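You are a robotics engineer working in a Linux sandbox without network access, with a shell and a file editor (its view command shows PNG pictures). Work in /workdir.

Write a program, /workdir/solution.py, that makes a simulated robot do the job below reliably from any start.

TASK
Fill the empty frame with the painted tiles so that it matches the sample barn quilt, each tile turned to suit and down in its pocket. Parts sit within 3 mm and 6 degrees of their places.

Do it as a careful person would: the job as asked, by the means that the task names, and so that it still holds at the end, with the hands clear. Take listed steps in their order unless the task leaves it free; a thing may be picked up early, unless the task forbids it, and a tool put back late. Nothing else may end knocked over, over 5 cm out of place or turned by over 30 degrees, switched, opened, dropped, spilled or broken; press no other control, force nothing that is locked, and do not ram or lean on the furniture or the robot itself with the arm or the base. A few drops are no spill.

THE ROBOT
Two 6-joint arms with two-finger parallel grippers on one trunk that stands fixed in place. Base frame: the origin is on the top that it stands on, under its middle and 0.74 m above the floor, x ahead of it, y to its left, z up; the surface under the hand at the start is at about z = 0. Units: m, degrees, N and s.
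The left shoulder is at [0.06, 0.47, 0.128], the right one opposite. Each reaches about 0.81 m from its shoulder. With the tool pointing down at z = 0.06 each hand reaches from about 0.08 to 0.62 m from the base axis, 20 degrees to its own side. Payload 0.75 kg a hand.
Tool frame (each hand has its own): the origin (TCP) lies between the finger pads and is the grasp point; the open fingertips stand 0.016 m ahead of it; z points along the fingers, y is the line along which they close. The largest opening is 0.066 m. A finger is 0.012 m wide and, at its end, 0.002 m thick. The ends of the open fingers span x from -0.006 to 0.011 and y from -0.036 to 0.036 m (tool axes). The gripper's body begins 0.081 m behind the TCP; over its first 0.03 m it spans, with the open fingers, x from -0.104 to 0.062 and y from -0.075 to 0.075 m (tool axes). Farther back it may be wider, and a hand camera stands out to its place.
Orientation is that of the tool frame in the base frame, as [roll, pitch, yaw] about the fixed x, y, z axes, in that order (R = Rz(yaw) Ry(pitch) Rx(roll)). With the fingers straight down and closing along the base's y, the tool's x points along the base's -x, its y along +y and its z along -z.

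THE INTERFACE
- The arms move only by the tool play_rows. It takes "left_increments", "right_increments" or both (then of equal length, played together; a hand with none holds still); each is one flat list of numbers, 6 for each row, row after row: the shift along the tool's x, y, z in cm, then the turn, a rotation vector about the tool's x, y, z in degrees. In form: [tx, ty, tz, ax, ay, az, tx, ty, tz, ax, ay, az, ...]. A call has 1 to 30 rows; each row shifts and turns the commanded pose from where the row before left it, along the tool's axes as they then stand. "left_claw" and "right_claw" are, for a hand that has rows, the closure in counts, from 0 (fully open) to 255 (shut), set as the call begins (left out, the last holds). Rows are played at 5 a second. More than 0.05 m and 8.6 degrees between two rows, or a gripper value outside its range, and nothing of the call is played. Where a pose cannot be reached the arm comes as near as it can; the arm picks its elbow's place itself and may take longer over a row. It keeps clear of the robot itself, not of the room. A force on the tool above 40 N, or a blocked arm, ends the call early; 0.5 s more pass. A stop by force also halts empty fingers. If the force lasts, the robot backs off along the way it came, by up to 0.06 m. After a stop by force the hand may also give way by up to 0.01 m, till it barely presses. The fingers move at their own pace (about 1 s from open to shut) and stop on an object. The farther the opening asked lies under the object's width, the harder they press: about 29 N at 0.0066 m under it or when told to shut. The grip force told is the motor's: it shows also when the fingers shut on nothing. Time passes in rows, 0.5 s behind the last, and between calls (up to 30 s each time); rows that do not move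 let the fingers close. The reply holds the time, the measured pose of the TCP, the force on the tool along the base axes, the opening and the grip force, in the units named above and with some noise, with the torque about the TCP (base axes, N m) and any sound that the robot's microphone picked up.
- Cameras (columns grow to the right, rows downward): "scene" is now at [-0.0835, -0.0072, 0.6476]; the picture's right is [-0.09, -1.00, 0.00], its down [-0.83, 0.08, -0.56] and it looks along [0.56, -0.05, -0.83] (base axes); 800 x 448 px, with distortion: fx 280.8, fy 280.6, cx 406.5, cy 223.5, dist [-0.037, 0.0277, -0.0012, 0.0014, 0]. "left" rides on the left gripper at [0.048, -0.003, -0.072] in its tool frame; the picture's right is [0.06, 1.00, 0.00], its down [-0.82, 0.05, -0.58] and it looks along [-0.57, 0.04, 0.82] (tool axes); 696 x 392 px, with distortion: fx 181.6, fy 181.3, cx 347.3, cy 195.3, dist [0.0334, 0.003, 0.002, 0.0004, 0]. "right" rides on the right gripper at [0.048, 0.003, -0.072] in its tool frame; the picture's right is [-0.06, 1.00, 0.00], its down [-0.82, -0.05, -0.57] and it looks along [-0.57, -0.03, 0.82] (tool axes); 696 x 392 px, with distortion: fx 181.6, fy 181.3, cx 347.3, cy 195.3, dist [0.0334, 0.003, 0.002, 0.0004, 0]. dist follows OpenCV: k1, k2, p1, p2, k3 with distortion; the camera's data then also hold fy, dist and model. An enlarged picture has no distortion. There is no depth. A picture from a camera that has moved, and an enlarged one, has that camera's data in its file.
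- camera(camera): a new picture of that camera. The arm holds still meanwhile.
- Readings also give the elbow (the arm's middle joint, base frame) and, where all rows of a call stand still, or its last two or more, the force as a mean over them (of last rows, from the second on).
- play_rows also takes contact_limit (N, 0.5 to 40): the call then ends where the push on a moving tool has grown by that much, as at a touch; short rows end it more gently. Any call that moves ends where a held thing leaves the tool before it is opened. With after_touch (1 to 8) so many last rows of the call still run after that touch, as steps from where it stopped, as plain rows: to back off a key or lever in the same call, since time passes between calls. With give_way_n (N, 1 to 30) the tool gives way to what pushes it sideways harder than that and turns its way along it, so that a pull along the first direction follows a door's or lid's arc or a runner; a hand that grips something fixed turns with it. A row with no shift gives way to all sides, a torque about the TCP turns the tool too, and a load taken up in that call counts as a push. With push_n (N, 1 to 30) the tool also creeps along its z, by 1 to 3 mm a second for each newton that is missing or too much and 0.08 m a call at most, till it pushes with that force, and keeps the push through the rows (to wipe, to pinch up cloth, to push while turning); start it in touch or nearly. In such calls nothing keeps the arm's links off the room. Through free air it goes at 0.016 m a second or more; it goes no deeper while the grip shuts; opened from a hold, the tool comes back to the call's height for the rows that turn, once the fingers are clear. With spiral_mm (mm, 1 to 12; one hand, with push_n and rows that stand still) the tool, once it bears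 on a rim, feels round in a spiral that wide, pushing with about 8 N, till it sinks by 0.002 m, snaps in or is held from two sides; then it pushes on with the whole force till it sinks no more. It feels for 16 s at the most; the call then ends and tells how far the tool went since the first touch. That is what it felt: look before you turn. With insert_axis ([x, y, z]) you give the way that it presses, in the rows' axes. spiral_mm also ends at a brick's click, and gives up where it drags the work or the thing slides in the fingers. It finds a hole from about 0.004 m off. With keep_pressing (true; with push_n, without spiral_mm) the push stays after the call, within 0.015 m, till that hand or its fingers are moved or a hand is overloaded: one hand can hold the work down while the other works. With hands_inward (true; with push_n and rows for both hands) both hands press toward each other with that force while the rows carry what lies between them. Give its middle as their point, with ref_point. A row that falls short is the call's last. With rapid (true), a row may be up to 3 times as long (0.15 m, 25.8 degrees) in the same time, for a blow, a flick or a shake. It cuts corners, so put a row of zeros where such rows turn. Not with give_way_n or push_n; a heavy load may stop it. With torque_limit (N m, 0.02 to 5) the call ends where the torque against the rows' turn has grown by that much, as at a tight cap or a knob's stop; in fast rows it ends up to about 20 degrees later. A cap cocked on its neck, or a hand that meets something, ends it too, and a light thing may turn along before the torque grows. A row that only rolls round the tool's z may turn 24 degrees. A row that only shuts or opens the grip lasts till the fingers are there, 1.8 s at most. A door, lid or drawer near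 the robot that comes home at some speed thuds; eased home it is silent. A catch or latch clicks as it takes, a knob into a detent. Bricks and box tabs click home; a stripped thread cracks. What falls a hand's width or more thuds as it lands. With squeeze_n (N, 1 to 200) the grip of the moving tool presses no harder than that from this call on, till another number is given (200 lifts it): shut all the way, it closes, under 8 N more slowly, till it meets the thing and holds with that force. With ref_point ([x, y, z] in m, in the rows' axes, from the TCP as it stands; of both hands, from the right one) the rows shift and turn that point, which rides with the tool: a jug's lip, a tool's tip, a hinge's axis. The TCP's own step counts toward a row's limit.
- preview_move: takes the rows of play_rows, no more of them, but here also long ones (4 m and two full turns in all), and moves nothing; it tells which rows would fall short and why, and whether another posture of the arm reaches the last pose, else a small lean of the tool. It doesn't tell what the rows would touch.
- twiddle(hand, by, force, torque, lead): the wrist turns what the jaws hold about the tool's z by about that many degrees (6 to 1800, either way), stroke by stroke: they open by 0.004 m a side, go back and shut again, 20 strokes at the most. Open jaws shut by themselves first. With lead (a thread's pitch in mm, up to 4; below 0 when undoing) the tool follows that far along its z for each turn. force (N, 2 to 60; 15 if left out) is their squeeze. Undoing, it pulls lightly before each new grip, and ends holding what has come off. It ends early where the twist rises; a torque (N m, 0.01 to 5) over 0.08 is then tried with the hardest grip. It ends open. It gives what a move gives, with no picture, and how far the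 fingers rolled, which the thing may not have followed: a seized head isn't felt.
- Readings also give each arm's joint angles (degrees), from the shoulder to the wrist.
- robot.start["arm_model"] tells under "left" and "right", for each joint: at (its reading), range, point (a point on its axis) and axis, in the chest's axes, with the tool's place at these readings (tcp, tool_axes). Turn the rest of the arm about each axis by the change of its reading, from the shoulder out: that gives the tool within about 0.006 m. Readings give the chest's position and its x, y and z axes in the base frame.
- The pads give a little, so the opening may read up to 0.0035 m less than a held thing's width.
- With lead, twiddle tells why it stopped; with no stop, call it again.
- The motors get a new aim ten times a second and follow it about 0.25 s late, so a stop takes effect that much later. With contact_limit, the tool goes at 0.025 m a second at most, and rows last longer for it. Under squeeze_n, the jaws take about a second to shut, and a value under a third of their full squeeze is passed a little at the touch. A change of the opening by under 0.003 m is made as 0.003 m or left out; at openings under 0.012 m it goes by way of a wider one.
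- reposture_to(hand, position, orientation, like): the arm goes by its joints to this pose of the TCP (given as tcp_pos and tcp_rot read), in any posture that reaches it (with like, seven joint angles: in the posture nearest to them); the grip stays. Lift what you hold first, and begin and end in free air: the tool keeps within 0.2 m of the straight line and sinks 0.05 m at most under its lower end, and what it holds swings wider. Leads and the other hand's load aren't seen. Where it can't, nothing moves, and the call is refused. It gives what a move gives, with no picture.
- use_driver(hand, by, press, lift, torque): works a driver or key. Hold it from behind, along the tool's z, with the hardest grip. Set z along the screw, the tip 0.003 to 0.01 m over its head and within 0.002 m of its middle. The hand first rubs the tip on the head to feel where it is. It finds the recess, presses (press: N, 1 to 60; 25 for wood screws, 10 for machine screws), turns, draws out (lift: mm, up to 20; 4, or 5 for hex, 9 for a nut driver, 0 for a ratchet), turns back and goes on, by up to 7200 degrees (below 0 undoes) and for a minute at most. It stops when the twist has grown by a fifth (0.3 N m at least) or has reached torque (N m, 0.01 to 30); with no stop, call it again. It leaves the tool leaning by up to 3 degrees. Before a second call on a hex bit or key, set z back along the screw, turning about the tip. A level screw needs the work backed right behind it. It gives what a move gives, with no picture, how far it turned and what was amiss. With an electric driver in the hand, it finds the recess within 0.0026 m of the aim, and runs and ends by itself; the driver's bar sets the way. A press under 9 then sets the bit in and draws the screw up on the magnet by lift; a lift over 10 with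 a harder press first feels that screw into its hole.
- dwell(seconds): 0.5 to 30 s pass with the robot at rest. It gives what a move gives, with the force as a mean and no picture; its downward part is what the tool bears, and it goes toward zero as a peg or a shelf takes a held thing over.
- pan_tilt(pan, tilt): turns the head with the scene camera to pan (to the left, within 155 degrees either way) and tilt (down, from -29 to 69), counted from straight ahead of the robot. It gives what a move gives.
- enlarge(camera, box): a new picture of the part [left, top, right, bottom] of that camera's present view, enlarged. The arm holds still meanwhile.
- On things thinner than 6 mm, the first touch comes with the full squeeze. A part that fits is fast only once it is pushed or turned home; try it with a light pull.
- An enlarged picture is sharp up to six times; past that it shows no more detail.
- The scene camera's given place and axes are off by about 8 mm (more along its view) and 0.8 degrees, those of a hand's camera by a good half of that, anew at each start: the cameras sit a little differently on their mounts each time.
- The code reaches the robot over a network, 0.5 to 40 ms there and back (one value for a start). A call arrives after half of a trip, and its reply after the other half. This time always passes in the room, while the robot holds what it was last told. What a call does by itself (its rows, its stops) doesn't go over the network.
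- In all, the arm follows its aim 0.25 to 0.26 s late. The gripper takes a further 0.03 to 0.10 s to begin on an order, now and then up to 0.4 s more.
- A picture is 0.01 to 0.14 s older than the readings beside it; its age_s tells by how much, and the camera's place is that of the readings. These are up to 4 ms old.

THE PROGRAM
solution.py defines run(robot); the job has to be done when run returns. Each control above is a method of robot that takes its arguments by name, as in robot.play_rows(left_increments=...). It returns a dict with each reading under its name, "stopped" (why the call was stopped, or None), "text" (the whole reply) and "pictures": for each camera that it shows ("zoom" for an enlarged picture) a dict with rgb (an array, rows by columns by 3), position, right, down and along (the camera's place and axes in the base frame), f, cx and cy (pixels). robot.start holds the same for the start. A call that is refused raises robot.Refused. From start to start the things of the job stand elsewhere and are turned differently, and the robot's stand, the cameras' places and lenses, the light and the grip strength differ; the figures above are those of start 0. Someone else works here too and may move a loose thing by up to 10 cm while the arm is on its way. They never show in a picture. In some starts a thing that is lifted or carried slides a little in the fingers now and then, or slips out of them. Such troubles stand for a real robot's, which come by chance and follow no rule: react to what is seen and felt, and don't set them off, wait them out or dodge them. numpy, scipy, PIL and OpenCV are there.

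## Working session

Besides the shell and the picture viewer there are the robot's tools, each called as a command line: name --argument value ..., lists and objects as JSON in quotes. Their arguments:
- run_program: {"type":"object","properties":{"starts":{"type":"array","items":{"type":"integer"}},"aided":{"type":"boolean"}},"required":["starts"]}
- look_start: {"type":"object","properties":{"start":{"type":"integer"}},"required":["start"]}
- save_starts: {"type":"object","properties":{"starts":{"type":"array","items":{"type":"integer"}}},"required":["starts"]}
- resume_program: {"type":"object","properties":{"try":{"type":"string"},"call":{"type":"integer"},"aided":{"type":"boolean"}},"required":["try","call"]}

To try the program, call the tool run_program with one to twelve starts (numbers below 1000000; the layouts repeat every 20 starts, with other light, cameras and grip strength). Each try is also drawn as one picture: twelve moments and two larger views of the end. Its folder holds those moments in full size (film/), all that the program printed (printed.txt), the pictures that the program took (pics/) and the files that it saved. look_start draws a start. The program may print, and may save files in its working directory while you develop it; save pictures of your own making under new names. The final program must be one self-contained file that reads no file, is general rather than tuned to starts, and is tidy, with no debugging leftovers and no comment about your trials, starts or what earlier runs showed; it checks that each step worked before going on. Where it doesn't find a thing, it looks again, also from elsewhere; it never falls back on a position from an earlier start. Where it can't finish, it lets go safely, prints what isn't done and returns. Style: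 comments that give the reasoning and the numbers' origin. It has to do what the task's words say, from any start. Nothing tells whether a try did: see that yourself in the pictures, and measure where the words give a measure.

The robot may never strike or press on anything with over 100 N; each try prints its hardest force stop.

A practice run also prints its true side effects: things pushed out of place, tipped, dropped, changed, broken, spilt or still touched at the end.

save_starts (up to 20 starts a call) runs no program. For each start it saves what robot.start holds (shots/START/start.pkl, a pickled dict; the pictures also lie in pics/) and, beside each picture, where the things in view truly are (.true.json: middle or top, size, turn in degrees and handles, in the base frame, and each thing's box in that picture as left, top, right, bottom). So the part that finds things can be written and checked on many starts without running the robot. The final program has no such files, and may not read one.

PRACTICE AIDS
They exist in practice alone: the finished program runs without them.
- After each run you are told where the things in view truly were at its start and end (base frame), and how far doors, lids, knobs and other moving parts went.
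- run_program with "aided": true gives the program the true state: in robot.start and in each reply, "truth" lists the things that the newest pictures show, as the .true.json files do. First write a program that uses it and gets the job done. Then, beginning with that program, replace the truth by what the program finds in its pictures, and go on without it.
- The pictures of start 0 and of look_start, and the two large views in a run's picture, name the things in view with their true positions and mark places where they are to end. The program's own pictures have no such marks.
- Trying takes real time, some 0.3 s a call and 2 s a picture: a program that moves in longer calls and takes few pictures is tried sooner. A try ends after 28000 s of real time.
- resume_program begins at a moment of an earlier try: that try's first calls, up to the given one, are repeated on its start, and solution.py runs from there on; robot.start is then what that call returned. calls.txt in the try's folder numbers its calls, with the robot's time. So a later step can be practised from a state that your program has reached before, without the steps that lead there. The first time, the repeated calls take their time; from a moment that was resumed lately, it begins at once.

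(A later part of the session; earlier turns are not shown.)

```bash
cd /workdir; for r in 69 72 79; do echo == $r; grep -n -B14 "shifted too far" runs/017_start$r/trace.txt | cut -c1-200; done
```

```text
== 69
289-238   held [ 2.  -0.2 -1.2] change [ 0.  -0.  -0.   0.1  0.5  0.1] 
290-238   frame l 0.78 88 [-0.3 -0.2  0.6 -0.2 -0.3  0.2]
291-238 TRY (2, 1) left close x el 62 tilt 12 1.5
292-239   slide 1 gap [3.2 3.8] far [-1.8 -2.3] z [22.  26.2 26.5 30.7] yaw 0.1 err [ 1.1 -1.6  1.2] el 62 F [-3.7, 9.0, -1.5]
293-240   slide 1 gap [2.3 2.8] far [-0.9 -1.3] z [22.4 26.6 26.6 30.8] yaw 0.1 err [ 0.2 -0.7  0.3] el 62 F [3.0, -6.7, 0.1]
294-241   slide 1 gap [2.2 2. ] far [-0.9 -0.4] z [13.7 18.  17.8 22. ] yaw 0.2 err [0.2 0.1 0.2] el 63 F [0.4, -0.1, 2.6]
295-242   slide 1 gap [1.7 1.3] far [-0.3  0.2] z [ 4.1  8.3  8.1 12.3] yaw 0.1 err [-0.4  0.7 -1.3] el 64 F [-0.4, 1.0, 1.4]
296-243   slide 3 gap [ 1.2 -0.2] far [-0.2  1.2] z [2.4 3.5 3.5 4.6] yaw -0.1 err [0.9 0.5 3.9] el 54 F [-4.5, 11.2, 3.0]
297-244     tile 1.0 47 [-0.1 -0.2  0.4 -7.2 -0.1 -0.1] z 37.0
298-244   held [ 2.2 -0.1 -1.7] change [ 0.2  0.1 -0.4  0.2  7.2 -0.1] RESULT gap [0.9 1.9] far [ 0.3 -0.4] z [0.3 1.5 6.6 7.8] yaw -0.1
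299-245   move l [290. -56.  63.] err [-0.2  0.1 -1.8  0.  -0.  -0.1] el 51 F [1.4, -2.1, -4.4] gap 38.9  1
300-246     tile 0.98 56 [ 0.  -0.   0.1 -0.4 -0.4 -0. ] z 63.0
301-246   held [ 2.3 -0.1 -1.8] change [ 0.  -0.  -0.1  0.4  0.4  0.1] 
302-246   frame l 0.75 77 [-0.3  0.2 -0.4 -0.1 -0.1  0.1]
303:246 PRINT Looking again: the tile has shifted too far in the fingers
== 72
140-120   held [-2.3 -0.5 -8.8] change [-0.1  0.   0.3  0.2  0.2 -0.1] 
141-120   frame r 0.82 86 [ 0.2 -0.1 -0.2  0.  -0.1  0. ]
142-120 TRY (0, 3) right close x el 81 tilt 4 1
143-121   slide 1 gap [0.8 1.6] far [ 0.2 -0.4] z [20.9 23.  23.1 25.1] yaw 0.2 err [ 1.2 -0.6 -0. ] el 76 F [-6.8, -6.8, -1.0]
144-122   slide 1 gap [1.  1.5] far [ 0.1 -0.3] z [20.9 23.1 23.  25.1] yaw 0.1 err [ 1.1 -0.6 -0. ] el 76 F [3.2, 2.8, -0.5]
145-123   slide 1 gap [2.8 3. ] far [-1.7 -1.8] z [13.3 15.4 15.5 17.6] yaw 0.1 err [-0.7  0.9 -0.1] el 77 F [1.6, 1.6, 2.7]
146-124   slide 1 gap [2.6 2.8] far [-1.6 -1.5] z [ 7.6  9.7  9.8 11.9] yaw 0.2 err [-0.5  0.6 -0.5] el 78 F [0.2, 0.2, 2.3]
147-125   slide 3 gap [ 0.7 -1.7] far [0.3 2.6] z [3.6 4.7 4.7 5.7] yaw -0.1 err [-0.4 -1.9  5.1] el 78 F [-1.6, -1.4, 14.0]
148-126     tile 1.0 40 [-0.  -0.2  0.5  2.4 -0.2 -0.2] z 37.6
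149-126   held [-2.6 -0.5 -9.2] change [-0.3 -0.  -0.4 -0.2  2.4  0.1] RESULT gap [0.4 0.6] far [0.8 0.5] z [2.8 3.7 5.6 6.5] yaw -0.2
150-127   move r [ 374. -143.   53.] err [ 0.6  0.4 -1.5 -0.1  0.2 -0.2] el 76 F [0.6, -0.5, -5.1] gap 38.9  1
151-128     tile 0.96 50 [ 0.  -0.2 -0.3  0.2  0.3 -0.1] z 60.3
152-128   held [-2.8 -0.5 -8.9] change [-0.2  0.   0.3  0.3  0.2  0. ] 
153-128   frame r 0.83 77 [ 0.2  0.1 -0.3 -0.   0.   0. ]
154:128 PRINT Looking again: the tile has shifted too far in the fingers
--
195-162   slide 1 gap [2.7 2.2] far [-1.5 -1.1] z [20.8 23.  23.1 25.2] yaw -0.0 err [-0.6  0.1  0.2] el 84 F [1.4, 0.8, -0.5]
196-163   slide 1 gap [1.1 1.8] far [-0.1 -0.6] z [13.1 15.  15.3 17.2] yaw 0.2 err [ 0.9 -0.4 -0.5] el 85 F [1.2, 1.3, 2.3]
197-164   slide 1 gap [2.8 1.2] far [-1.8  0. ] z [12.7 15.  14.7 17. ] yaw 0.1 err [-0.7 -0.9 -0.3] el 85 F [-3.2, -4.1, -1.5]
198-165   slide 1 gap [1.8 1.4] far [-0.7 -0.3] z [12.9 14.9 14.9 16.9] yaw 0.1 err [ 0.3 -0.7  0. ] el 85 F [-1.7, -1.8, -0.9]
199-166   slide 1 gap [1.3 1.7] far [-0.2 -0.6] z [11.5 13.4 13.6 15.5] yaw -0.0 err [ 0.7 -0.4  3.2] el 85 F [-0.8, -1.5, 6.2]
200-167   slide 1 gap [1.8 2.3] far [-0.7 -1.2] z [ 9.9 11.8 12.1 14. ] yaw -0.0 err [0.2 0.2 4.2] el 85 F [-0.7, -0.1, 8.9]
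201-168   slide 1 gap [1.8 2.3] far [-0.7 -1.2] z [ 9.7 11.6 11.9 13.8] yaw -0.0 err [0.2 0.2 4.5] el 85 F [-2.1, -0.5, 8.5]
202-169   slide 3 gap [ 0.5 -0.1] far [0.9 0.8] z [3.5 4.5 4.6 5.6] yaw -0.5 err [-0.  -0.2  5. ] el 86 F [-3.5, -2.9, 12.7]
203-170     tile 0.94 47 [ -2.5   0.1   1.8  -1.3 -19.7  -1.2] z 38.7
204-170   held [-2.4 -0.4 -9.8] change [-2.6 -0.1 -1.7 -0.9 19.7  0.8] RESULT gap [-3.6  0.2] far [ 7.5 -0.2] z [12.7  0.1 13.2  0.6] yaw -1.4
205-171   move r [ 376. -143.   57.] err [-0.4  0.1  1.2 -0.3  0.  -0. ] el 83 F [-0.4, -0.3, -4.4] gap 38.8  1
206-172     tile 0.98 49 [-0.1 -0.1 -0.1 -0.  -0.1 -0.1] z 67.2
207-172   held [-2.5 -0.3 -9.7] change [-0.1  0.1  0.1 -0.   0.1  0.1] 
208-172   frame r 0.9 52 [ 0.1  0.3 -0.2  0.1 -0.1  0.1]
209:172 PRINT Looking again: the tile has shifted too far in the fingers
--
267-227     tile 0.98 52 [ 0.1 -0.  -0.2  0.2 -0.2  0.1] z 61.8
268-227   held [-0.5 -0.4 -6.4] change [-0.   0.1  0.2 -0.2  0.2 -0.1] 
269-227   frame r 0.81 86 [-0.   0.7 -0.2  0.  -0.1 -0. ]
270-227 TRY (0, 3) right close x el 87 tilt 2 1.5
271-228   slide 1 gap [1.7 1.5] far [-0.6 -0.4] z [20.3 22.5 22.4 24.5] yaw -0.1 err [ 0.4 -0.6 -0.7] el 81 F [-4.9, -5.2, -0.8]
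272-229   slide 1 gap [1.8 1.9] far [-0.6 -0.8] z [13.4 15.5 15.6 17.6] yaw -0.0 err [ 0.3 -0.2 -0.1] el 82 F [2.0, 1.0, 2.6]
273-230   slide 1 gap [1.2 2.6] far [ 0.  -1.6] z [ 7.6  9.7  9.8 11.8] yaw -0.1 err [ 0.9  0.5 -0.6] el 82 F [0.8, 0.3, 2.7]
274-231   slide 3 gap [ 0.6 -1.5] far [0.3 2.6] z [2.1 3.2 3.2 4.3] yaw 0.1 err [-0.4 -1.8  3.7] el 83 F [-4.4, -5.4, 8.7]
275-232     tile 1.0 42 [-0.1 -0.7  1.   6.9 -0.5 -0.3] z 36.7
276-232   held [-1.2 -0.5 -7.3] change [-0.7 -0.1 -1.  -0.5  6.9  0.1] RESULT gap [0.2 1.4] far [ 1.  -0.1] z [0.7 1.4 6.6 7.3] yaw -0.2
277-233   move r [ 374. -143.   57.] err [-0.  -0.4 -0.2 -0.1 -0.2  0.3] el 81 F [0.4, 0.6, -4.5] gap 38.8  1
278-234     tile 0.92 49 [ 0.  -0.2 -0.3  0.3  0.2  0.1] z 62.9
279-234   held [-1.4 -0.5 -7. ] change [-0.2  0.   0.3  0.2  0.3 -0.1] 
280-234   frame r 0.83 85 [ 0.2  0.3 -0.2 -0.1 -0.1  0. ]
281:234 PRINT Looking again: the tile has shifted too far in the fingers
== 79
124-107   move r [ 330. -420.  240.] err [ 0.1  0.4  0.6  0.1 -0.3 -0.2] el 95 F [0.6, 0.4, -3.8] gap 43.0  3
125-109   move l [464.  17.  70.] err [ 1.1  1.6  0.  -0.1  0.1  0.2] el 35 F [-3.4, 4.0, 0.3] gap 55.9  3
126-110     tile 1.0 50 [ 0.3 -0.8  0.7  0.8  1.6  4.3] z 26.0
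127-110 PICK left teal [461.  17.  26.] tilt 1 3 10 t 224.9
128-111   move l [461.  17.  35.] err [-1.6  0.6 -4.1  0.4  0.4  0. ] el 38 F [-10.1, 9.8, -1.7] gap 55.9  1
129-112     tile 0.98 49 [-0.2  0.1  0.9 -0.8 -0.1  0. ] z 26.8
130-113   move l [461.  17.  21.] err [ 0.7 -0.9  6.1  0.3  0.2 -0.2] el 39 F [3.1, -2.9, 2.0] gap 55.9 fine 1
131-114   move l [461.  17.  18.] err [-0.3  0.1 -3.2  0.3  0.5  0.1] el 41 F [7.6, -8.0, 0.5] gap 55.9 fine 1
132-115   claw 0 39.1 21.6 [460.7  17.3  16. ]
133-115 INSERT (1, 0) left lean 10 yaw 179
134-117   move l [324. -19.  52.] err [-0.7 -0.7  0.2 -0.   0.2 -0.1] el 68 F [0.1, -0.8, 1.8] gap 39.1  4
135-118     tile 1.0 38 [ 1.4 -0.2 -1.2  0.6 -0.4 -0. ] z 63.1
136-118   held [  3.3   0.1 -10.4] change [1.  0.1 1.6 0.6 0.3 0.2] 
137-118   frame l 0.89 67 [ 0.8 -0.5  0.3  0.1  0.2 -0.1]
138:118 PRINT Looking again: the tile has shifted too far in the fingers
```

```bash
cd /workdir; awk '$1>=326 && $1<=400' runs/017_start80/trace.txt | cut -c1-190
```

```text
326   move l [260.  -1.  55.] err [ 0.2 -0.6 -0.6  0.1 -0.  -0.2] el 69 F [0.2, -1.3, -3.9] gap 43.0  2
327     tile 1.0 52 [-0.3 -0.2 -0.2 -0.   0.7  0.2] z 32.7
327 CONFIRM True
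328   move l [423.  81.  70.] err [-0.6  0.5  0.3  0.   0.1  0.2] el 64 F [-7.3, 8.3, -1.9] gap 55.9  4
329     tile 1.0 50 [-0.  -1.1  1.7 -0.9  1.4  3.1] z 26.2
329 PICK left teal [420.  81.  26.] tilt 1 1 10 t 675.0
330   move l [420.  81.  35.] err [-0.4  0.3  1.5  0.1 -0.2 -0.1] el 68 F [0.6, -1.1, 2.4] gap 55.9  1
331     tile 1.0 50 [ 0.   0.2  0.9  1.2  0.5 -0.1] z 27.0
332   move l [420.  81.  21.] err [ 1.3 -1.5  1.6 -0.4 -0.2  0. ] el 67 F [-3.9, 4.7, 1.9] gap 55.9 fine 1
333   move l [420.  81.  20.] err [ 0.2  1.2 -2.3  0.3 -0.   0.1] el 68 F [-2.7, 5.5, 1.0] gap 55.9 fine 1
334   claw 0 38.9 27.8 [419.8  82.8  17.4]
334 INSERT (3, 1) left lean 10 yaw 90
336   move l [261. -47.  55.] err [-0.  -0.7  0.9 -0.1 -0.1  0. ] el 75 F [0.8, -0.8, 3.4] gap 38.9  3
337     tile 1.0 54 [ 0.1 -0.5  0.3 -0.8  0.9 -0.1] z 64.7
337   held [ 1.6 -0.1 -9.7] change [ 0.6 -0.1 -0.1 -0.9  0.8 -0.2] 
337   frame l 0.8 48 [ 0.1 -0.1  0.3 -0.1 -0.1  0.2]
337 TRY (3, 1) left close x el 75 tilt 16 1
338   slide 1 gap [2.9 3.2] far [-1.6 -1.9] z [22.2 24.3 26.6 28.7] yaw -0.2 err [ 0.7 -1.1  1.3] el 75 F [1.1, -2.8, 3.2]
339   slide 1 gap [2.4 2.7] far [-1.1 -1.4] z [14.5 16.6 19.  21.1] yaw -0.1 err [ 0.2 -0.6  1.1] el 76 F [1.7, -1.5, 2.8]
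340   slide 1 gap [1.6 2.5] far [-0.4 -1.2] z [ 9.4 11.5 13.9 16. ] yaw -0.1 err [-0.5 -0.3  1.3] el 77 F [0.9, -1.9, 4.1]
341   slide 1 gap [2.1 1.9] far [-0.9 -0.6] z [ 7.5  9.7 11.8 13.9] yaw -0.1 err [0.  0.2 0.4] el 77 F [-2.6, 9.6, 0.2]
342   slide 2 gap [0.8 1.6] far [ 0.2 -0.1] z [ 6.2  8.5 10.3 12.6] yaw 0.3 err [3.  0.6 1. ] el 77 F [0.7, -1.0, 3.8]
343   slide 2 gap [0.4 1. ] far [0.7 0.4] z [ 6.2  8.3 10.2 12.3] yaw 0.1 err [2.6 1.1 1.6] el 77 F [2.1, -1.2, 1.4]
344   slide 2 gap [0.5 1.7] far [ 0.4 -0. ] z [ 5.7  7.9  9.9 12. ] yaw 0.4 err [2.8 0.6 1.9] el 77 F [1.3, -1.5, 2.9]
345   slide 3 gap [1.1 0.8] far [-0.1  0.3] z [4.4 5.5 5.7 6.9] yaw 0.1 err [ 0.8 -0.4  6.1] el 71 F [-3.9, 11.4, 3.3]
346     tile 0.95 42 [-0.  -0.   0.   0.4  0.1  0. ] z 38.4
346   held [ 1.6 -0.1 -9.7] change [ 0.   0.  -0.  -0.  -0.4 -0. ] RESULT gap [0.2 1.3] far [ 0.7 -0.2] z [4.3 5.4 5.4 6.5] yaw 0.1
347   move l [260. -46.  52.] err [ 0.7  0.1  0.3 -0.1  0.   0.2] el 69 F [-0.1, -0.7, -5.2] gap 38.9  1
348     tile 1.0 54 [ 0.   0.  -0.  -0.4  0.1 -0. ] z 62.2
348   held [ 1.6 -0.1 -9.7] change [-0.  -0.   0.  -0.1  0.4  0. ] 
348   frame l 0.85 53 [-0.4 -0.3  0.4 -0.  -0.2  0.3]
348 TRY (3, 1) left close x el 69 tilt 12 1.5
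349   slide 1 gap [2.9 3. ] far [-1.6 -1.8] z [21.5 23.7 25.7 27.8] yaw -0.1 err [ 0.7 -1.   0.5] el 75 F [2.8, -11.4, -1.1]
350   slide 1 gap [2.7 2.7] far [-1.5 -1.4] z [14.9 16.9 19.  21. ] yaw -0.0 err [ 0.6 -0.6  1.4] el 75 F [0.3, -2.1, 2.9]
351   slide 1 gap [2.8 2.3] far [-1.6 -1. ] z [ 9.9 11.9 14.1 16.1] yaw -0.1 err [ 0.7 -0.2  1.7] el 76 F [0.7, -2.2, 3.2]
352   slide 1 gap [2.8 2.3] far [-1.6 -1.1] z [ 8.5 10.5 12.6 14.6] yaw -0.1 err [ 0.7 -0.3  1.6] el 76 F [0.8, -1.4, 2.6]
353   slide 2 gap [0.7 1.8] far [ 0.3 -0.4] z [ 8.3 10.4 12.2 14.2] yaw 0.2 err [4.1 0.3 2.9] el 76 F [3.0, -5.4, 0.7]
354   slide 2 gap [0.8 2.6] far [ 0.2 -1.2] z [ 7.1  9.3 11.2 13.4] yaw 0.2 err [ 4.2 -0.5  4.1] el 76 F [2.2, -5.1, 2.6]
355   slide 2 gap [1.  1.9] far [ 0.  -0.5] z [ 3.5  5.8  7.8 10.1] yaw 0.2 err [4.3 0.3 1.4] el 77 F [2.7, -6.3, 3.7]
356   slide 3 gap [1.7 0.5] far [-0.3  0.2] z [5.1 6.3 6.4 7.6] yaw -0.6 err [ 1.2 -0.3  6.8] el 71 F [-4.6, 15.1, 7.2]
357     tile 0.89 34 [-0.1 -0.   0.2  0.3 -0.7  0. ] z 39.4
357   held [ 1.7 -0.  -9.9] change [ 0.1  0.1 -0.2  0.7 -0.3  0.1] RESULT gap [1.1 1.4] far [ 0.3 -0.7] z [5.  6.7 6.2 7.8] yaw -0.5
358   move l [260. -47.  52.] err [ 0.9 -0.2  0.3 -0.1  0.1  0.4] el 69 F [0.2, -1.8, -5.3] gap 38.9  1
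359     tile 1.0 54 [ 0.   0.  -0.3 -0.5  0.5 -0.1] z 62.1
359   held [ 1.6 -0.1 -9.7] change [-0.1 -0.   0.2 -0.5  0.5 -0. ] 
359   frame l 0.8 48 [-0.4 -0.1  0.4 -0.2 -0.3  0.1]
359 TRY (3, 1) left close x el 69 tilt 12 1
360   slide 1 gap [2.1 2.1] far [-0.9 -0.9] z [22.6 24.7 26.7 28.8] yaw -0.1 err [-0.  -0.1  1.6] el 75 F [3.4, -10.5, -1.1]
361   slide 1 gap [2.3 2.5] far [-1.1 -1.2] z [14.4 16.5 18.5 20.5] yaw -0.0 err [ 0.2 -0.4  0.9] el 76 F [0.1, -1.9, 3.4]
362   slide 1 gap [2.6 1.9] far [-1.5 -0.6] z [ 9.6 11.6 13.8 15.8] yaw 0.0 err [0.5 0.2 1.4] el 76 F [-0.2, -1.3, 3.1]
363   slide 1 gap [1.8 1.9] far [-0.7 -0.5] z [ 6.4  8.5 10.5 12.6] yaw 0.0 err [-0.3  0.2 -0.7] el 77 F [0.9, -3.2, 2.4]
364   slide 2 gap [0.9 1.5] far [ 0.1 -0. ] z [ 6.2  8.3 10.3 12.4] yaw 0.3 err [3.1 0.7 0.9] el 77 F [3.2, -5.3, 0.4]
365   slide 2 gap [0.8 1.8] far [ 0.1 -0.3] z [ 6.3  8.5 10.5 12.7] yaw 0.3 err [3.1 0.4 1.8] el 77 F [2.5, -5.2, 0.9]
366   slide 2 gap [1.  2.5] far [ 0.1 -1. ] z [ 5.6  7.8  9.9 12. ] yaw 0.2 err [ 3.2 -0.2  1.9] el 77 F [0.7, -0.7, 2.9]
367   slide 3 gap [1.8 0.9] far [-0.3 -0.3] z [5.  6.4 6.3 7.7] yaw -0.6 err [ 1.2 -0.7  6.8] el 71 F [-5.7, 15.0, 8.0]
368     tile 0.89 34 [-0.2  0.   0.5  1.1 -2.2  0.1] z 39.4
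368   held [  1.7   0.1 -10.2] change [ 0.1  0.2 -0.5  2.2 -1.1  0.4] RESULT gap [1.7 1.2] far [-0.2 -0.6] z [4.9 7.8 5.4 8.3] yaw -0.6
369   move l [260. -47.  52.] err [ 0.7 -0.2  0.8 -0.2  0.   0.5] el 69 F [0.1, -1.1, -3.9] gap 38.9  1
370     tile 0.96 52 [ 0.2 -0.  -0.5 -1.3  1.6 -0.3] z 62.5
370   held [ 1.6 -0.  -9.7] change [-0.1 -0.1  0.5 -1.6  1.3 -0. ] 
370   frame l 0.84 52 [-0.3 -0.1  0.3 -0.1 -0.4  0.2]
370 TRY (3, 1) left close x el 69 tilt 12 2
371   slide 1 gap [2.2 2.1] far [-1.1 -0.7] z [21.9 24.1 26.  28.2] yaw 0.1 err [0.1 0.  0.9] el 75 F [3.5, -10.2, -0.8]
372   slide 1 gap [3.  2.5] far [-1.9 -1.1] z [14.  16.2 18.2 20.3] yaw 0.1 err [ 0.9 -0.4  0.6] el 75 F [0.2, -1.7, 2.9]
373   slide 1 gap [2.4 2.1] far [-1.3 -0.7] z [14.  16.1 18.1 20.2] yaw 0.1 err [ 0.3  0.  -0.1] el 75 F [1.2, -4.8, -1.1]
374   slide 1 gap [2.7 1.7] far [-1.6 -0.3] z [ 8.6 10.7 12.6 14.7] yaw 0.1 err [0.6 0.4 0.3] el 76 F [0.4, 0.7, 2.8]
375   slide 2 gap [1.1 1.1] far [-0.1  0.3] z [ 7.6  9.8 11.4 13.6] yaw 0.2 err [5.5 1.  2.2] el 76 F [3.8, -6.6, 1.3]
376   slide 2 gap [1.3 1.3] far [-0.3  0.2] z [ 5.7  7.9  9.8 12. ] yaw 0.3 err [5.7 0.9 2.2] el 76 F [3.2, -5.6, 0.7]
377   slide 3 gap [ 1.1 -0.9] far [0.2 1.6] z [5.  6.  6.2 7.2] yaw -0.4 err [0.6 1.1 6.6] el 71 F [-5.9, 17.1, 7.9]
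378     tile 0.95 42 [-0.2  0.   0.6  0.4 -1.6  0.3] z 39.3
378   held [  1.6   0.1 -10.2] change [ 0.1  0.1 -0.6  1.6 -0.3  0. ] RESULT gap [ 0.8 -0.1] far [0.4 1. ] z [5.  7.1 5.9 8. ] yaw -0.1
379   move l [259. -45.  52.] err [ 0.6 -0.   0.2 -0.1  0.1  0.2] el 68 F [0.6, -1.8, -4.8] gap 38.9  1
379 PRINT Looking again: the tile does not go into its pocket
379 SETDOWN
381   move l [154.  90.  20.] err [ 0.2 -0.7  0.2 -0.2  0.1 -0.1] el 102 F [0.0, -1.1, 2.8] gap 38.9  4
382     tile 0.98 53 [-0.  -0.1 -0.6  1.7  0.6 -0.2] z 29.5
382   held [ 1.6  0.  -9.7] change [-0.1 -0.1  0.6 -1.7  0.6 -0.1] 
383   move l [154.  90.   3.] err [-0.5 -0.5  4.9 -0.   0.1 -0. ] el 104 F [-0.1, 0.5, 16.9] gap 38.9 fine 1
385   claw 52 51.8 0.0 [154.3  88.5   8.3]
386   move l [154.  89.  36.] err [-0.1 -0.5 -0.1  0.1  0.2 -0.1] el 102 F [-0.1, -1.1, -5.1] gap 51.8  2
387   move l [330. 420. 240.] err [ 0.3 -0.6  1.2 -0.1 -0.1  0.2] el 102 F [-4.6, 1.1, -4.9] gap 51.8  4
390     headtile 0.98 50 [-0.9  0.6 -0.1 -0.2 -0.1  0.1] z 32.9
390     headtile 0.96 50 [-0.1  0.6 -0.1  0.2 -0.1  0.3] z 32.9
390     headtile 0.88 50 [-0.1  1.4 -0.1  0.4 -0.2  0.4] z 32.9
390     headtile 0.93 51 [-0.1  1.4 -0.1  0.6 -0.1  0.4] z 32.9
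390     headtile 0.96 50 [-0.6  0.5 -0.1 -0.2 -0.1  0.3] z 32.9
390     headtile 0.96 50 [-0.2  0.2 -0.1 -0.2 -0.2  0.4] z 32.9
390     headtile 0.89 51 [ 0.1  1.1 -0.1  0.6 -0.1  0.3] z 32.9
390     headtile 0.91 52 [ 0.3  0.4 -0.1  0.5 -0.1  0.5] z 32.9
390     headtile 0.96 50 [-0.2 -0.  -0.3 -0.6  0.   0. ] z 32.7
390     headtile 0.96 51 [-0.8  0.3 -0.2  0.2 -0.   0.2] z 32.8
390     headtile 0.96 55 [-0.8  0.2 -0.1  0.5 -0.   0.4] z 32.9
390     headtile 0.96 55 [-0.4  0.3 -0.2  0.4  0.1 -0.1] z 32.8
390     headtile 0.96 50 [-0.7 -0.2 -0.2  0.1 -0.   0.5] z 32.8
392 survey 13 3 b152,0,24/1 t155,88,17/3 r464,-134,27/1
394   move l [154.  88.  70.] err [-0.2 -0.5 -0.   0.  -0.2 -0.1] el 101 F [1.7, -9.0, -1.7] gap 55.9  3
395     tile 0.0 0 [0. 0. 0. 0. 0. 0.] z 16.9
395     tile 0.95 63 [ 0.1 -0.2  1.   0.   2.5 -5.8] z 17.8
395 PICK left teal [154.  89.  18.] tilt 1 0 0 t 807.0
396   move l [154.  89.  27.] err [ 0.1 -0.2 -0.2 -0.2 -0.3 -0. ] el 104 F [0.6, -0.2, 3.1] gap 55.9  1
397     tile 0.97 64 [0.3 0.  0.4 0.  0.2 0. ] z 18.2
398   move l [154.  89.  12.] err [ 0.6 -1.2 -1.4 -0.1 -0.   0. ] el 105 F [-0.6, 1.0, 0.9] gap 55.9 fine 1
399   claw 0 38.9 27.7 [154.7  88.   10.8]
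399 INSERT (3, 1) left lean 0 yaw 0
400   move l [262. -46.  57.] err [ 0.1 -0.6  1.6 -0.3 -0.  -0.1] el 59 F [0.3, -1.5, 2.5] gap 38.9  4
```

```bash
cd /workdir; awk '$1>=96 && $1<=160' runs/017_start72/trace.txt | cut -c1-190
```

```text
96   move r [374. -98.  55.] err [ 0.5 -0.  -0.   0.  -0.2  0.1] el 76 F [1.0, 0.6, -3.9] gap 42.8  2
97     tile 1.0 54 [ 0.5  0.2  0.4 -0.2  0.6 -0. ] z 33.1
97 CONFIRM True
98   move r [ 252. -314.   70.] err [ 3.   1.8  0.1  0.2 -0.4  0.1] el 132 F [2.4, 3.1, 1.3] gap 55.8  3
99     tile 0.98 65 [ 1.   1.3  5.1  0.4  1.7 -3.2] z 26.3
99 PICK right red [ 249. -312.   26.] tilt 1 0 0 t 213.6
100   move r [ 249. -312.   36.] err [ 0.1  0.4 -0.6  0.  -0.1  0.1] el 135 F [0.3, 0.8, 3.3] gap 55.8  1
101     tile 0.98 65 [-0.2 -0.1 -0.1 -0.  -0.1 -0. ] z 26.2
102   move r [ 248. -312.   20.] err [ 0.1 -0.4 -0.4  0.1  0.   0.2] el 137 F [-0.1, 0.9, 3.2] gap 55.8 fine 1
103   claw 0 38.8 33.0 [ 248.4 -312.9   19. ]
103 INSERT (0, 3) right lean 0 yaw -90
104   move r [ 372. -142.   57.] err [ 0.   0.7 -0.9 -0.   0.  -0.2] el 86 F [0.0, -0.1, 1.8] gap 38.8  3
105     tile 0.96 51 [-0.3 -1.2  1.3  0.1  0.   0.3] z 63.1
105   held [-0.7 -0.4 -7.8] change [-1.1 -0.4 -1.4  0.   0.1 -0.4] 
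105   frame r 0.82 93 [ 0.6 -0.4 -0.1 -0.1 -0.1  0. ]
105 TRY (0, 3) right close x el 86 tilt 4 1
106   slide 1 gap [1.6 2.4] far [-0.6 -1.1] z [21.  23.1 23.  25.2] yaw 0.1 err [ 0.5  0.2 -0. ] el 86 F [0.5, 1.3, 2.0]
107   slide 1 gap [1.1 2.4] far [-0.1 -1.2] z [13.4 15.5 15.3 17.5] yaw 0.0 err [ 1.   0.3 -0.2] el 86 F [1.4, 1.0, 2.4]
108   slide 1 gap [2.7 2.3] far [-1.5 -1.3] z [13.3 15.7 15.3 17.7] yaw -0.1 err [-0.4  0.3  0.1] el 86 F [0.2, 1.1, -2.0]
109   slide 1 gap [1.9 2.9] far [-0.7 -1.9] z [ 8.1 10.3 10.2 12.4] yaw -0.2 err [ 0.2  0.8 -0. ] el 87 F [1.9, 0.7, 3.3]
110   slide 3 gap [ 0.7 -0.9] far [0.2 2. ] z [2.3 3.4 3.3 4.4] yaw 0.2 err [-0.5 -1.2  3.8] el 88 F [-5.3, -5.0, 11.8]
111     tile 1.0 43 [-0.1 -0.7  0.7  4.7 -0.8 -0.5] z 36.8
111   held [-1.4 -0.5 -8.6] change [-0.7 -0.1 -0.7 -0.8  4.7  0.4] RESULT gap [0.4 1.3] far [ 0.8 -0.2] z [1.4 1.9 5.7 6.2] yaw -0.2
112   move r [ 374. -142.   55.] err [ 0.   0.8 -0.6  0.1 -0.   0.2] el 86 F [0.4, 0.5, -4.6] gap 38.8  1
113     tile 0.98 52 [ 0.  -0.1 -0.2  0.4 -0.2  0.1] z 62.2
113   held [-1.5 -0.5 -8.4] change [-0.1  0.1  0.2 -0.2  0.4 -0.1] 
113   frame r 0.83 86 [ 0.3  0.1 -0.1  0.  -0.2 -0. ]
113 TRY (0, 3) right close x el 86 tilt 2 1.5
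114   slide 1 gap [1.3 1.2] far [-0.1 -0.2] z [20.6 22.6 22.6 24.6] yaw -0.2 err [ 0.8 -0.8 -0.5] el 82 F [-6.3, -5.9, -0.8]
115   slide 1 gap [2.2 2. ] far [-1.2 -0.8] z [12.6 14.6 14.8 16.8] yaw 0.1 err [-0.2 -0.2 -0.9] el 82 F [1.4, 1.4, 2.7]
116   slide 1 gap [2.  1.3] far [-1.  -0.1] z [ 6.5  8.5  8.7 10.7] yaw 0.1 err [ 0.  -0.8 -1.7] el 83 F [-0.2, -1.0, 1.5]
117   slide 3 gap [0.5 0.7] far [0.3 0.6] z [3.9 4.9 5.  6. ] yaw 0.3 err [-0.3  0.3  5.4] el 83 F [-3.5, -4.2, 10.0]
118     tile 1.0 40 [-0.1 -0.6  0.7  5.9 -0.4 -0.4] z 38.2
118   held [-2.2 -0.5 -9.1] change [-0.7 -0.1 -0.7 -0.4  5.9  0.2] RESULT gap [0.2 3.3] far [ 0.9 -1.9] z [2.3 2.9 7.5 8.2] yaw -0.0
119   move r [ 374. -141.   55.] err [-0.5  0.5 -0.7  0.2 -0.1 -0.2] el 81 F [0.2, 0.1, -4.4] gap 38.8  1
120     tile 0.92 48 [ 0.  -0.2 -0.3  0.2  0.2  0. ] z 62.4
120   held [-2.3 -0.5 -8.8] change [-0.1  0.   0.3  0.2  0.2 -0.1] 
120   frame r 0.82 86 [ 0.2 -0.1 -0.2  0.  -0.1  0. ]
120 TRY (0, 3) right close x el 81 tilt 4 1
121   slide 1 gap [0.8 1.6] far [ 0.2 -0.4] z [20.9 23.  23.1 25.1] yaw 0.2 err [ 1.2 -0.6 -0. ] el 76 F [-6.8, -6.8, -1.0]
122   slide 1 gap [1.  1.5] far [ 0.1 -0.3] z [20.9 23.1 23.  25.1] yaw 0.1 err [ 1.1 -0.6 -0. ] el 76 F [3.2, 2.8, -0.5]
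123   slide 1 gap [2.8 3. ] far [-1.7 -1.8] z [13.3 15.4 15.5 17.6] yaw 0.1 err [-0.7  0.9 -0.1] el 77 F [1.6, 1.6, 2.7]
124   slide 1 gap [2.6 2.8] far [-1.6 -1.5] z [ 7.6  9.7  9.8 11.9] yaw 0.2 err [-0.5  0.6 -0.5] el 78 F [0.2, 0.2, 2.3]
125   slide 3 gap [ 0.7 -1.7] far [0.3 2.6] z [3.6 4.7 4.7 5.7] yaw -0.1 err [-0.4 -1.9  5.1] el 78 F [-1.6, -1.4, 14.0]
126     tile 1.0 40 [-0.  -0.2  0.5  2.4 -0.2 -0.2] z 37.6
126   held [-2.6 -0.5 -9.2] change [-0.3 -0.  -0.4 -0.2  2.4  0.1] RESULT gap [0.4 0.6] far [0.8 0.5] z [2.8 3.7 5.6 6.5] yaw -0.2
127   move r [ 374. -143.   53.] err [ 0.6  0.4 -1.5 -0.1  0.2 -0.2] el 76 F [0.6, -0.5, -5.1] gap 38.9  1
128     tile 0.96 50 [ 0.  -0.2 -0.3  0.2  0.3 -0.1] z 60.3
128   held [-2.8 -0.5 -8.9] change [-0.2  0.   0.3  0.3  0.2  0. ] 
128   frame r 0.83 77 [ 0.2  0.1 -0.3 -0.   0.   0. ]
128 PRINT Looking again: the tile has shifted too far in the fingers
128 SETDOWN
130   move r [135.  -0.  21.] err [-2.   1.2 -0.6 -0.1  0.1  0.4] el 96 F [0.4, 1.3, 3.2] gap 38.9  4
131     tile 1.0 52 [ 0.   0.1 -0.  -0.2  0.3  0.1] z 28.6
131   held [-2.8 -0.5 -8.9] change [-0.1 -0.   0.  -0.3  0.3 -0. ] 
132   move r [135.  -0.   4.] err [-0.8  2.9  5.3  0.5  0.1  0.2] el 97 F [-0.4, -0.8, 12.5] gap 38.8 fine 1
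134   claw 52 51.9 0.0 [133.8   2.9   9.2]
135   move r [134.   3.  37.] err [ 0.1 -0.7 -0.8  0.2 -0.2  0.1] el 96 F [-0.5, 1.0, -3.8] gap 51.9  2
137   move r [ 330. -420.  240.] err [-0.9  0.7  2.  -0.  -0.   0.1] el 97 F [-3.9, -0.8, -4.1] gap 51.9  4
139     headtile 1.0 53 [ 1.3 -0.9 -0.1 -0.2 -0.2  0.1] z 32.9
139     headtile 0.98 53 [ 1.7 -0.1  0.   0.2  0.  -0. ] z 33.0
139     headtile 0.96 54 [ 1.8 -0.   0.   0.4 -0.2  0.5] z 33.0
141 survey 3 13 r136,3,16/1 p443,333,24/23 p339,113,25/1 b415,259,22/1 b503,143,23/1 p254,277,25/1 t189,92,24/0 t519,213,23/17 t481,-251,27/1 r215,-392,22/1 r443,-435,24/1 b479,-35,26/1 p169
143   move r [136.   3.  70.] err [ 0.4  0.3 -2.4 -0.  -0.1  0.2] el 80 F [2.9, 10.5, -0.1] gap 55.8  3
144     tile 0.0 0 [0. 0. 0. 0. 0. 0.] z 16.4
144     tile 1.0 66 [ 0.5  0.6  1.5 -0.8  0.6  3.3] z 18.0
144 PICK right red [135.   2.  18.] tilt 0 3 0 t 301.5
145   move r [135.   3.  27.] err [ 1.   0.7 -0.   0.4 -0.3 -0.1] el 83 F [-0.3, 1.0, 1.7] gap 55.8  1
146     tile 1.0 66 [-0.2 -0.4  0.2  0.4 -0.2  0.1] z 18.2
147   move r [135.   2.  12.] err [ 0.5 -0.3 -0.5 -0.2 -0.   0.1] el 84 F [0.6, 0.5, 2.3] gap 55.8 fine 1
148   claw 0 38.8 33.1 [135.4   2.   11.1]
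148 INSERT (0, 3) right lean 0 yaw 180
150   move r [ 372. -142.   57.] err [-0.4  1.5  1.5 -0.  -0.   0.1] el 84 F [0.8, 0.8, 2.7] gap 38.8  4
151     tile 0.98 54 [ 0.1  0.3  1.2 -0.5 -0.   0.2] z 65.5
151   held [ 0.6 -0.4 -7.7] change [ 0.1 -0.4 -1.1 -0.5  0.  -0.2] 
151   frame r 0.93 65 [ 0.3 -0.2  0.4 -0.1 -0.1  0.1]
151 TRY (0, 3) right close y el 84 tilt 4 1
152   slide 1 gap [2.4 4.2] far [-1.6 -2.8] z [23.5 25.4 25.6 27.6] yaw 0.4 err [-0.5  2.   2.4] el 85 F [1.3, 0.3, 2.5]
153   slide 1 gap [3.  2.8] far [-2.  -1.6] z [23.2 25.4 25.3 27.5] yaw 0.1 err [-0.9  0.7 -0.2] el 85 F [-2.6, -1.7, -2.2]
154   slide 1 gap [2.  2.8] far [-1.  -1.5] z [12.6 14.6 14.7 16.8] yaw 0.2 err [ 0.   0.6 -0.9] el 86 F [1.1, 1.5, 2.5]
155   slide 1 gap [1.6 2.7] far [-0.3 -1.8] z [10.7 12.6 12.8 14.7] yaw -0.3 err [0.6 0.7 2.4] el 86 F [0.4, 1.0, 6.9]
156   slide 1 gap [2.5 3.6] far [-1.4 -2.5] z [ 6.1  8.3  8.3 10.4] yaw 0.0 err [-0.4  1.5 -0.1] el 87 F [0.9, 1.5, 2.3]
157   slide 3 gap [2.1 0.8] far [-1.   0.2] z [4.2 5.4 5.2 6.4] yaw -0.1 err [-1.7  0.5  5.7] el 87 F [-4.6, -3.6, 14.3]
158     tile 0.98 40 [-0.3  0.   0.7  0.8 -1.4  0.2] z 39.0
158   held [ 0.3 -0.4 -8.4] change [-0.3 -0.  -0.7  0.8  1.3 -0.3] RESULT gap [0.2 1.8] far [ 0.7 -0.7] z [4.7 4.8 6.2 6.4] yaw 0.2
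159   move r [ 373. -142.   54.] err [-0.4  0.2 -1.4 -0.2  0.1 -0. ] el 85 F [-0.2, 1.1, -4.1] gap 38.9  1
160     tile 0.96 51 [-0.2 -0.  -0.3  0.   0.2 -0.1] z 60.1
160   held [ 0.2 -0.4 -8.1] change [-0.2  0.   0.3  0.  -0.2  0.1] 
160   frame r 0.94 49 [ 0.4 -0.1 -0.1 -0.  -0.1  0.1]
160 TRY (0, 3) right close y el 84 tilt 2 1.5
```

```bash
cd /workdir; cat tmp/tries.py; cat tmp/held.py; sed -n 1,5p runs/017_start72/printed.txt
```

```text
"""tries.py GLOB [all]: one line per insertion attempt."""
import sys,glob,re
n=f=0
for d in sorted(glob.glob('runs/'+sys.argv[1])):
    cur=None
    for l in open(d+'/trace.txt'):
        if ' TRY ' in l: cur=[l.strip()]
        elif cur and 'slide' in l: cur.append(l.strip())
        elif cur and ('RESULT' in l or 'PRINT' in l):
            z=[float(x) for x in re.search(r'RESULT.* z \[(.*?)\]',l).group(1).split()] if 'RESULT' in l else [99]
            n+=1; bad=max(z)>5.0; f+=bad
            if bad or 'all' in sys.argv: print(d[9:],cur[0],len(cur)-1,re.sub(r' +',' ',l[l.find('change'):].strip()),'FAIL'*bad)
            cur=None
print(n,f)
import re,glob,sys,numpy as np,collections
D=collections.defaultdict(list)
for d in sorted(glob.glob('runs/'+sys.argv[1])):
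    lean=None
    for l in open(d+'/trace.txt'):
        if ' PICK ' in l: lean=int(l.split()[-3]); first=True
        elif ' held [' in l and lean is not None and first:
            p=np.array(re.search(r'held \[(.*?)\]',l)[1].split(),float); ch=np.array(re.search(r'change \[(.*?)\]',l)[1].split(),float)
            D[abs(lean)].append((d[9:],lean,p,ch)); first=False
for k in sorted(D):
    P=np.array([np.r_[x[2],x[3]] for x in D[k]])
    print(k,len(P),'z',P[:,2].mean().round(2),P[:,2].std().round(2),'dz mean/sd',P[:,5].mean().round(2),P[:,5].std().round(2),'dx sd',P[:,3].std().round(2),'pivot sd',P[:,7].std().round(2))
for s in sorted({x[0] for k in D for x in D[k]}):
    P=np.array([np.r_[x[2],x[3]] for k in D for x in D[k] if x[0]==s]); print(s,'dx',P[:,3].round(0).astype(int),'dz',P[:,5].round(0).astype(int),'piv',P[:,7].round(0).astype(int))
128 Looking again: the tile has shifted too far in the fingers
172 Looking again: the tile has shifted too far in the fingers
188 Looking again: the red tile is not where it was
234 Looking again: the tile has shifted too far in the fingers
515 Looking again: the tile does not go into its pocket
```

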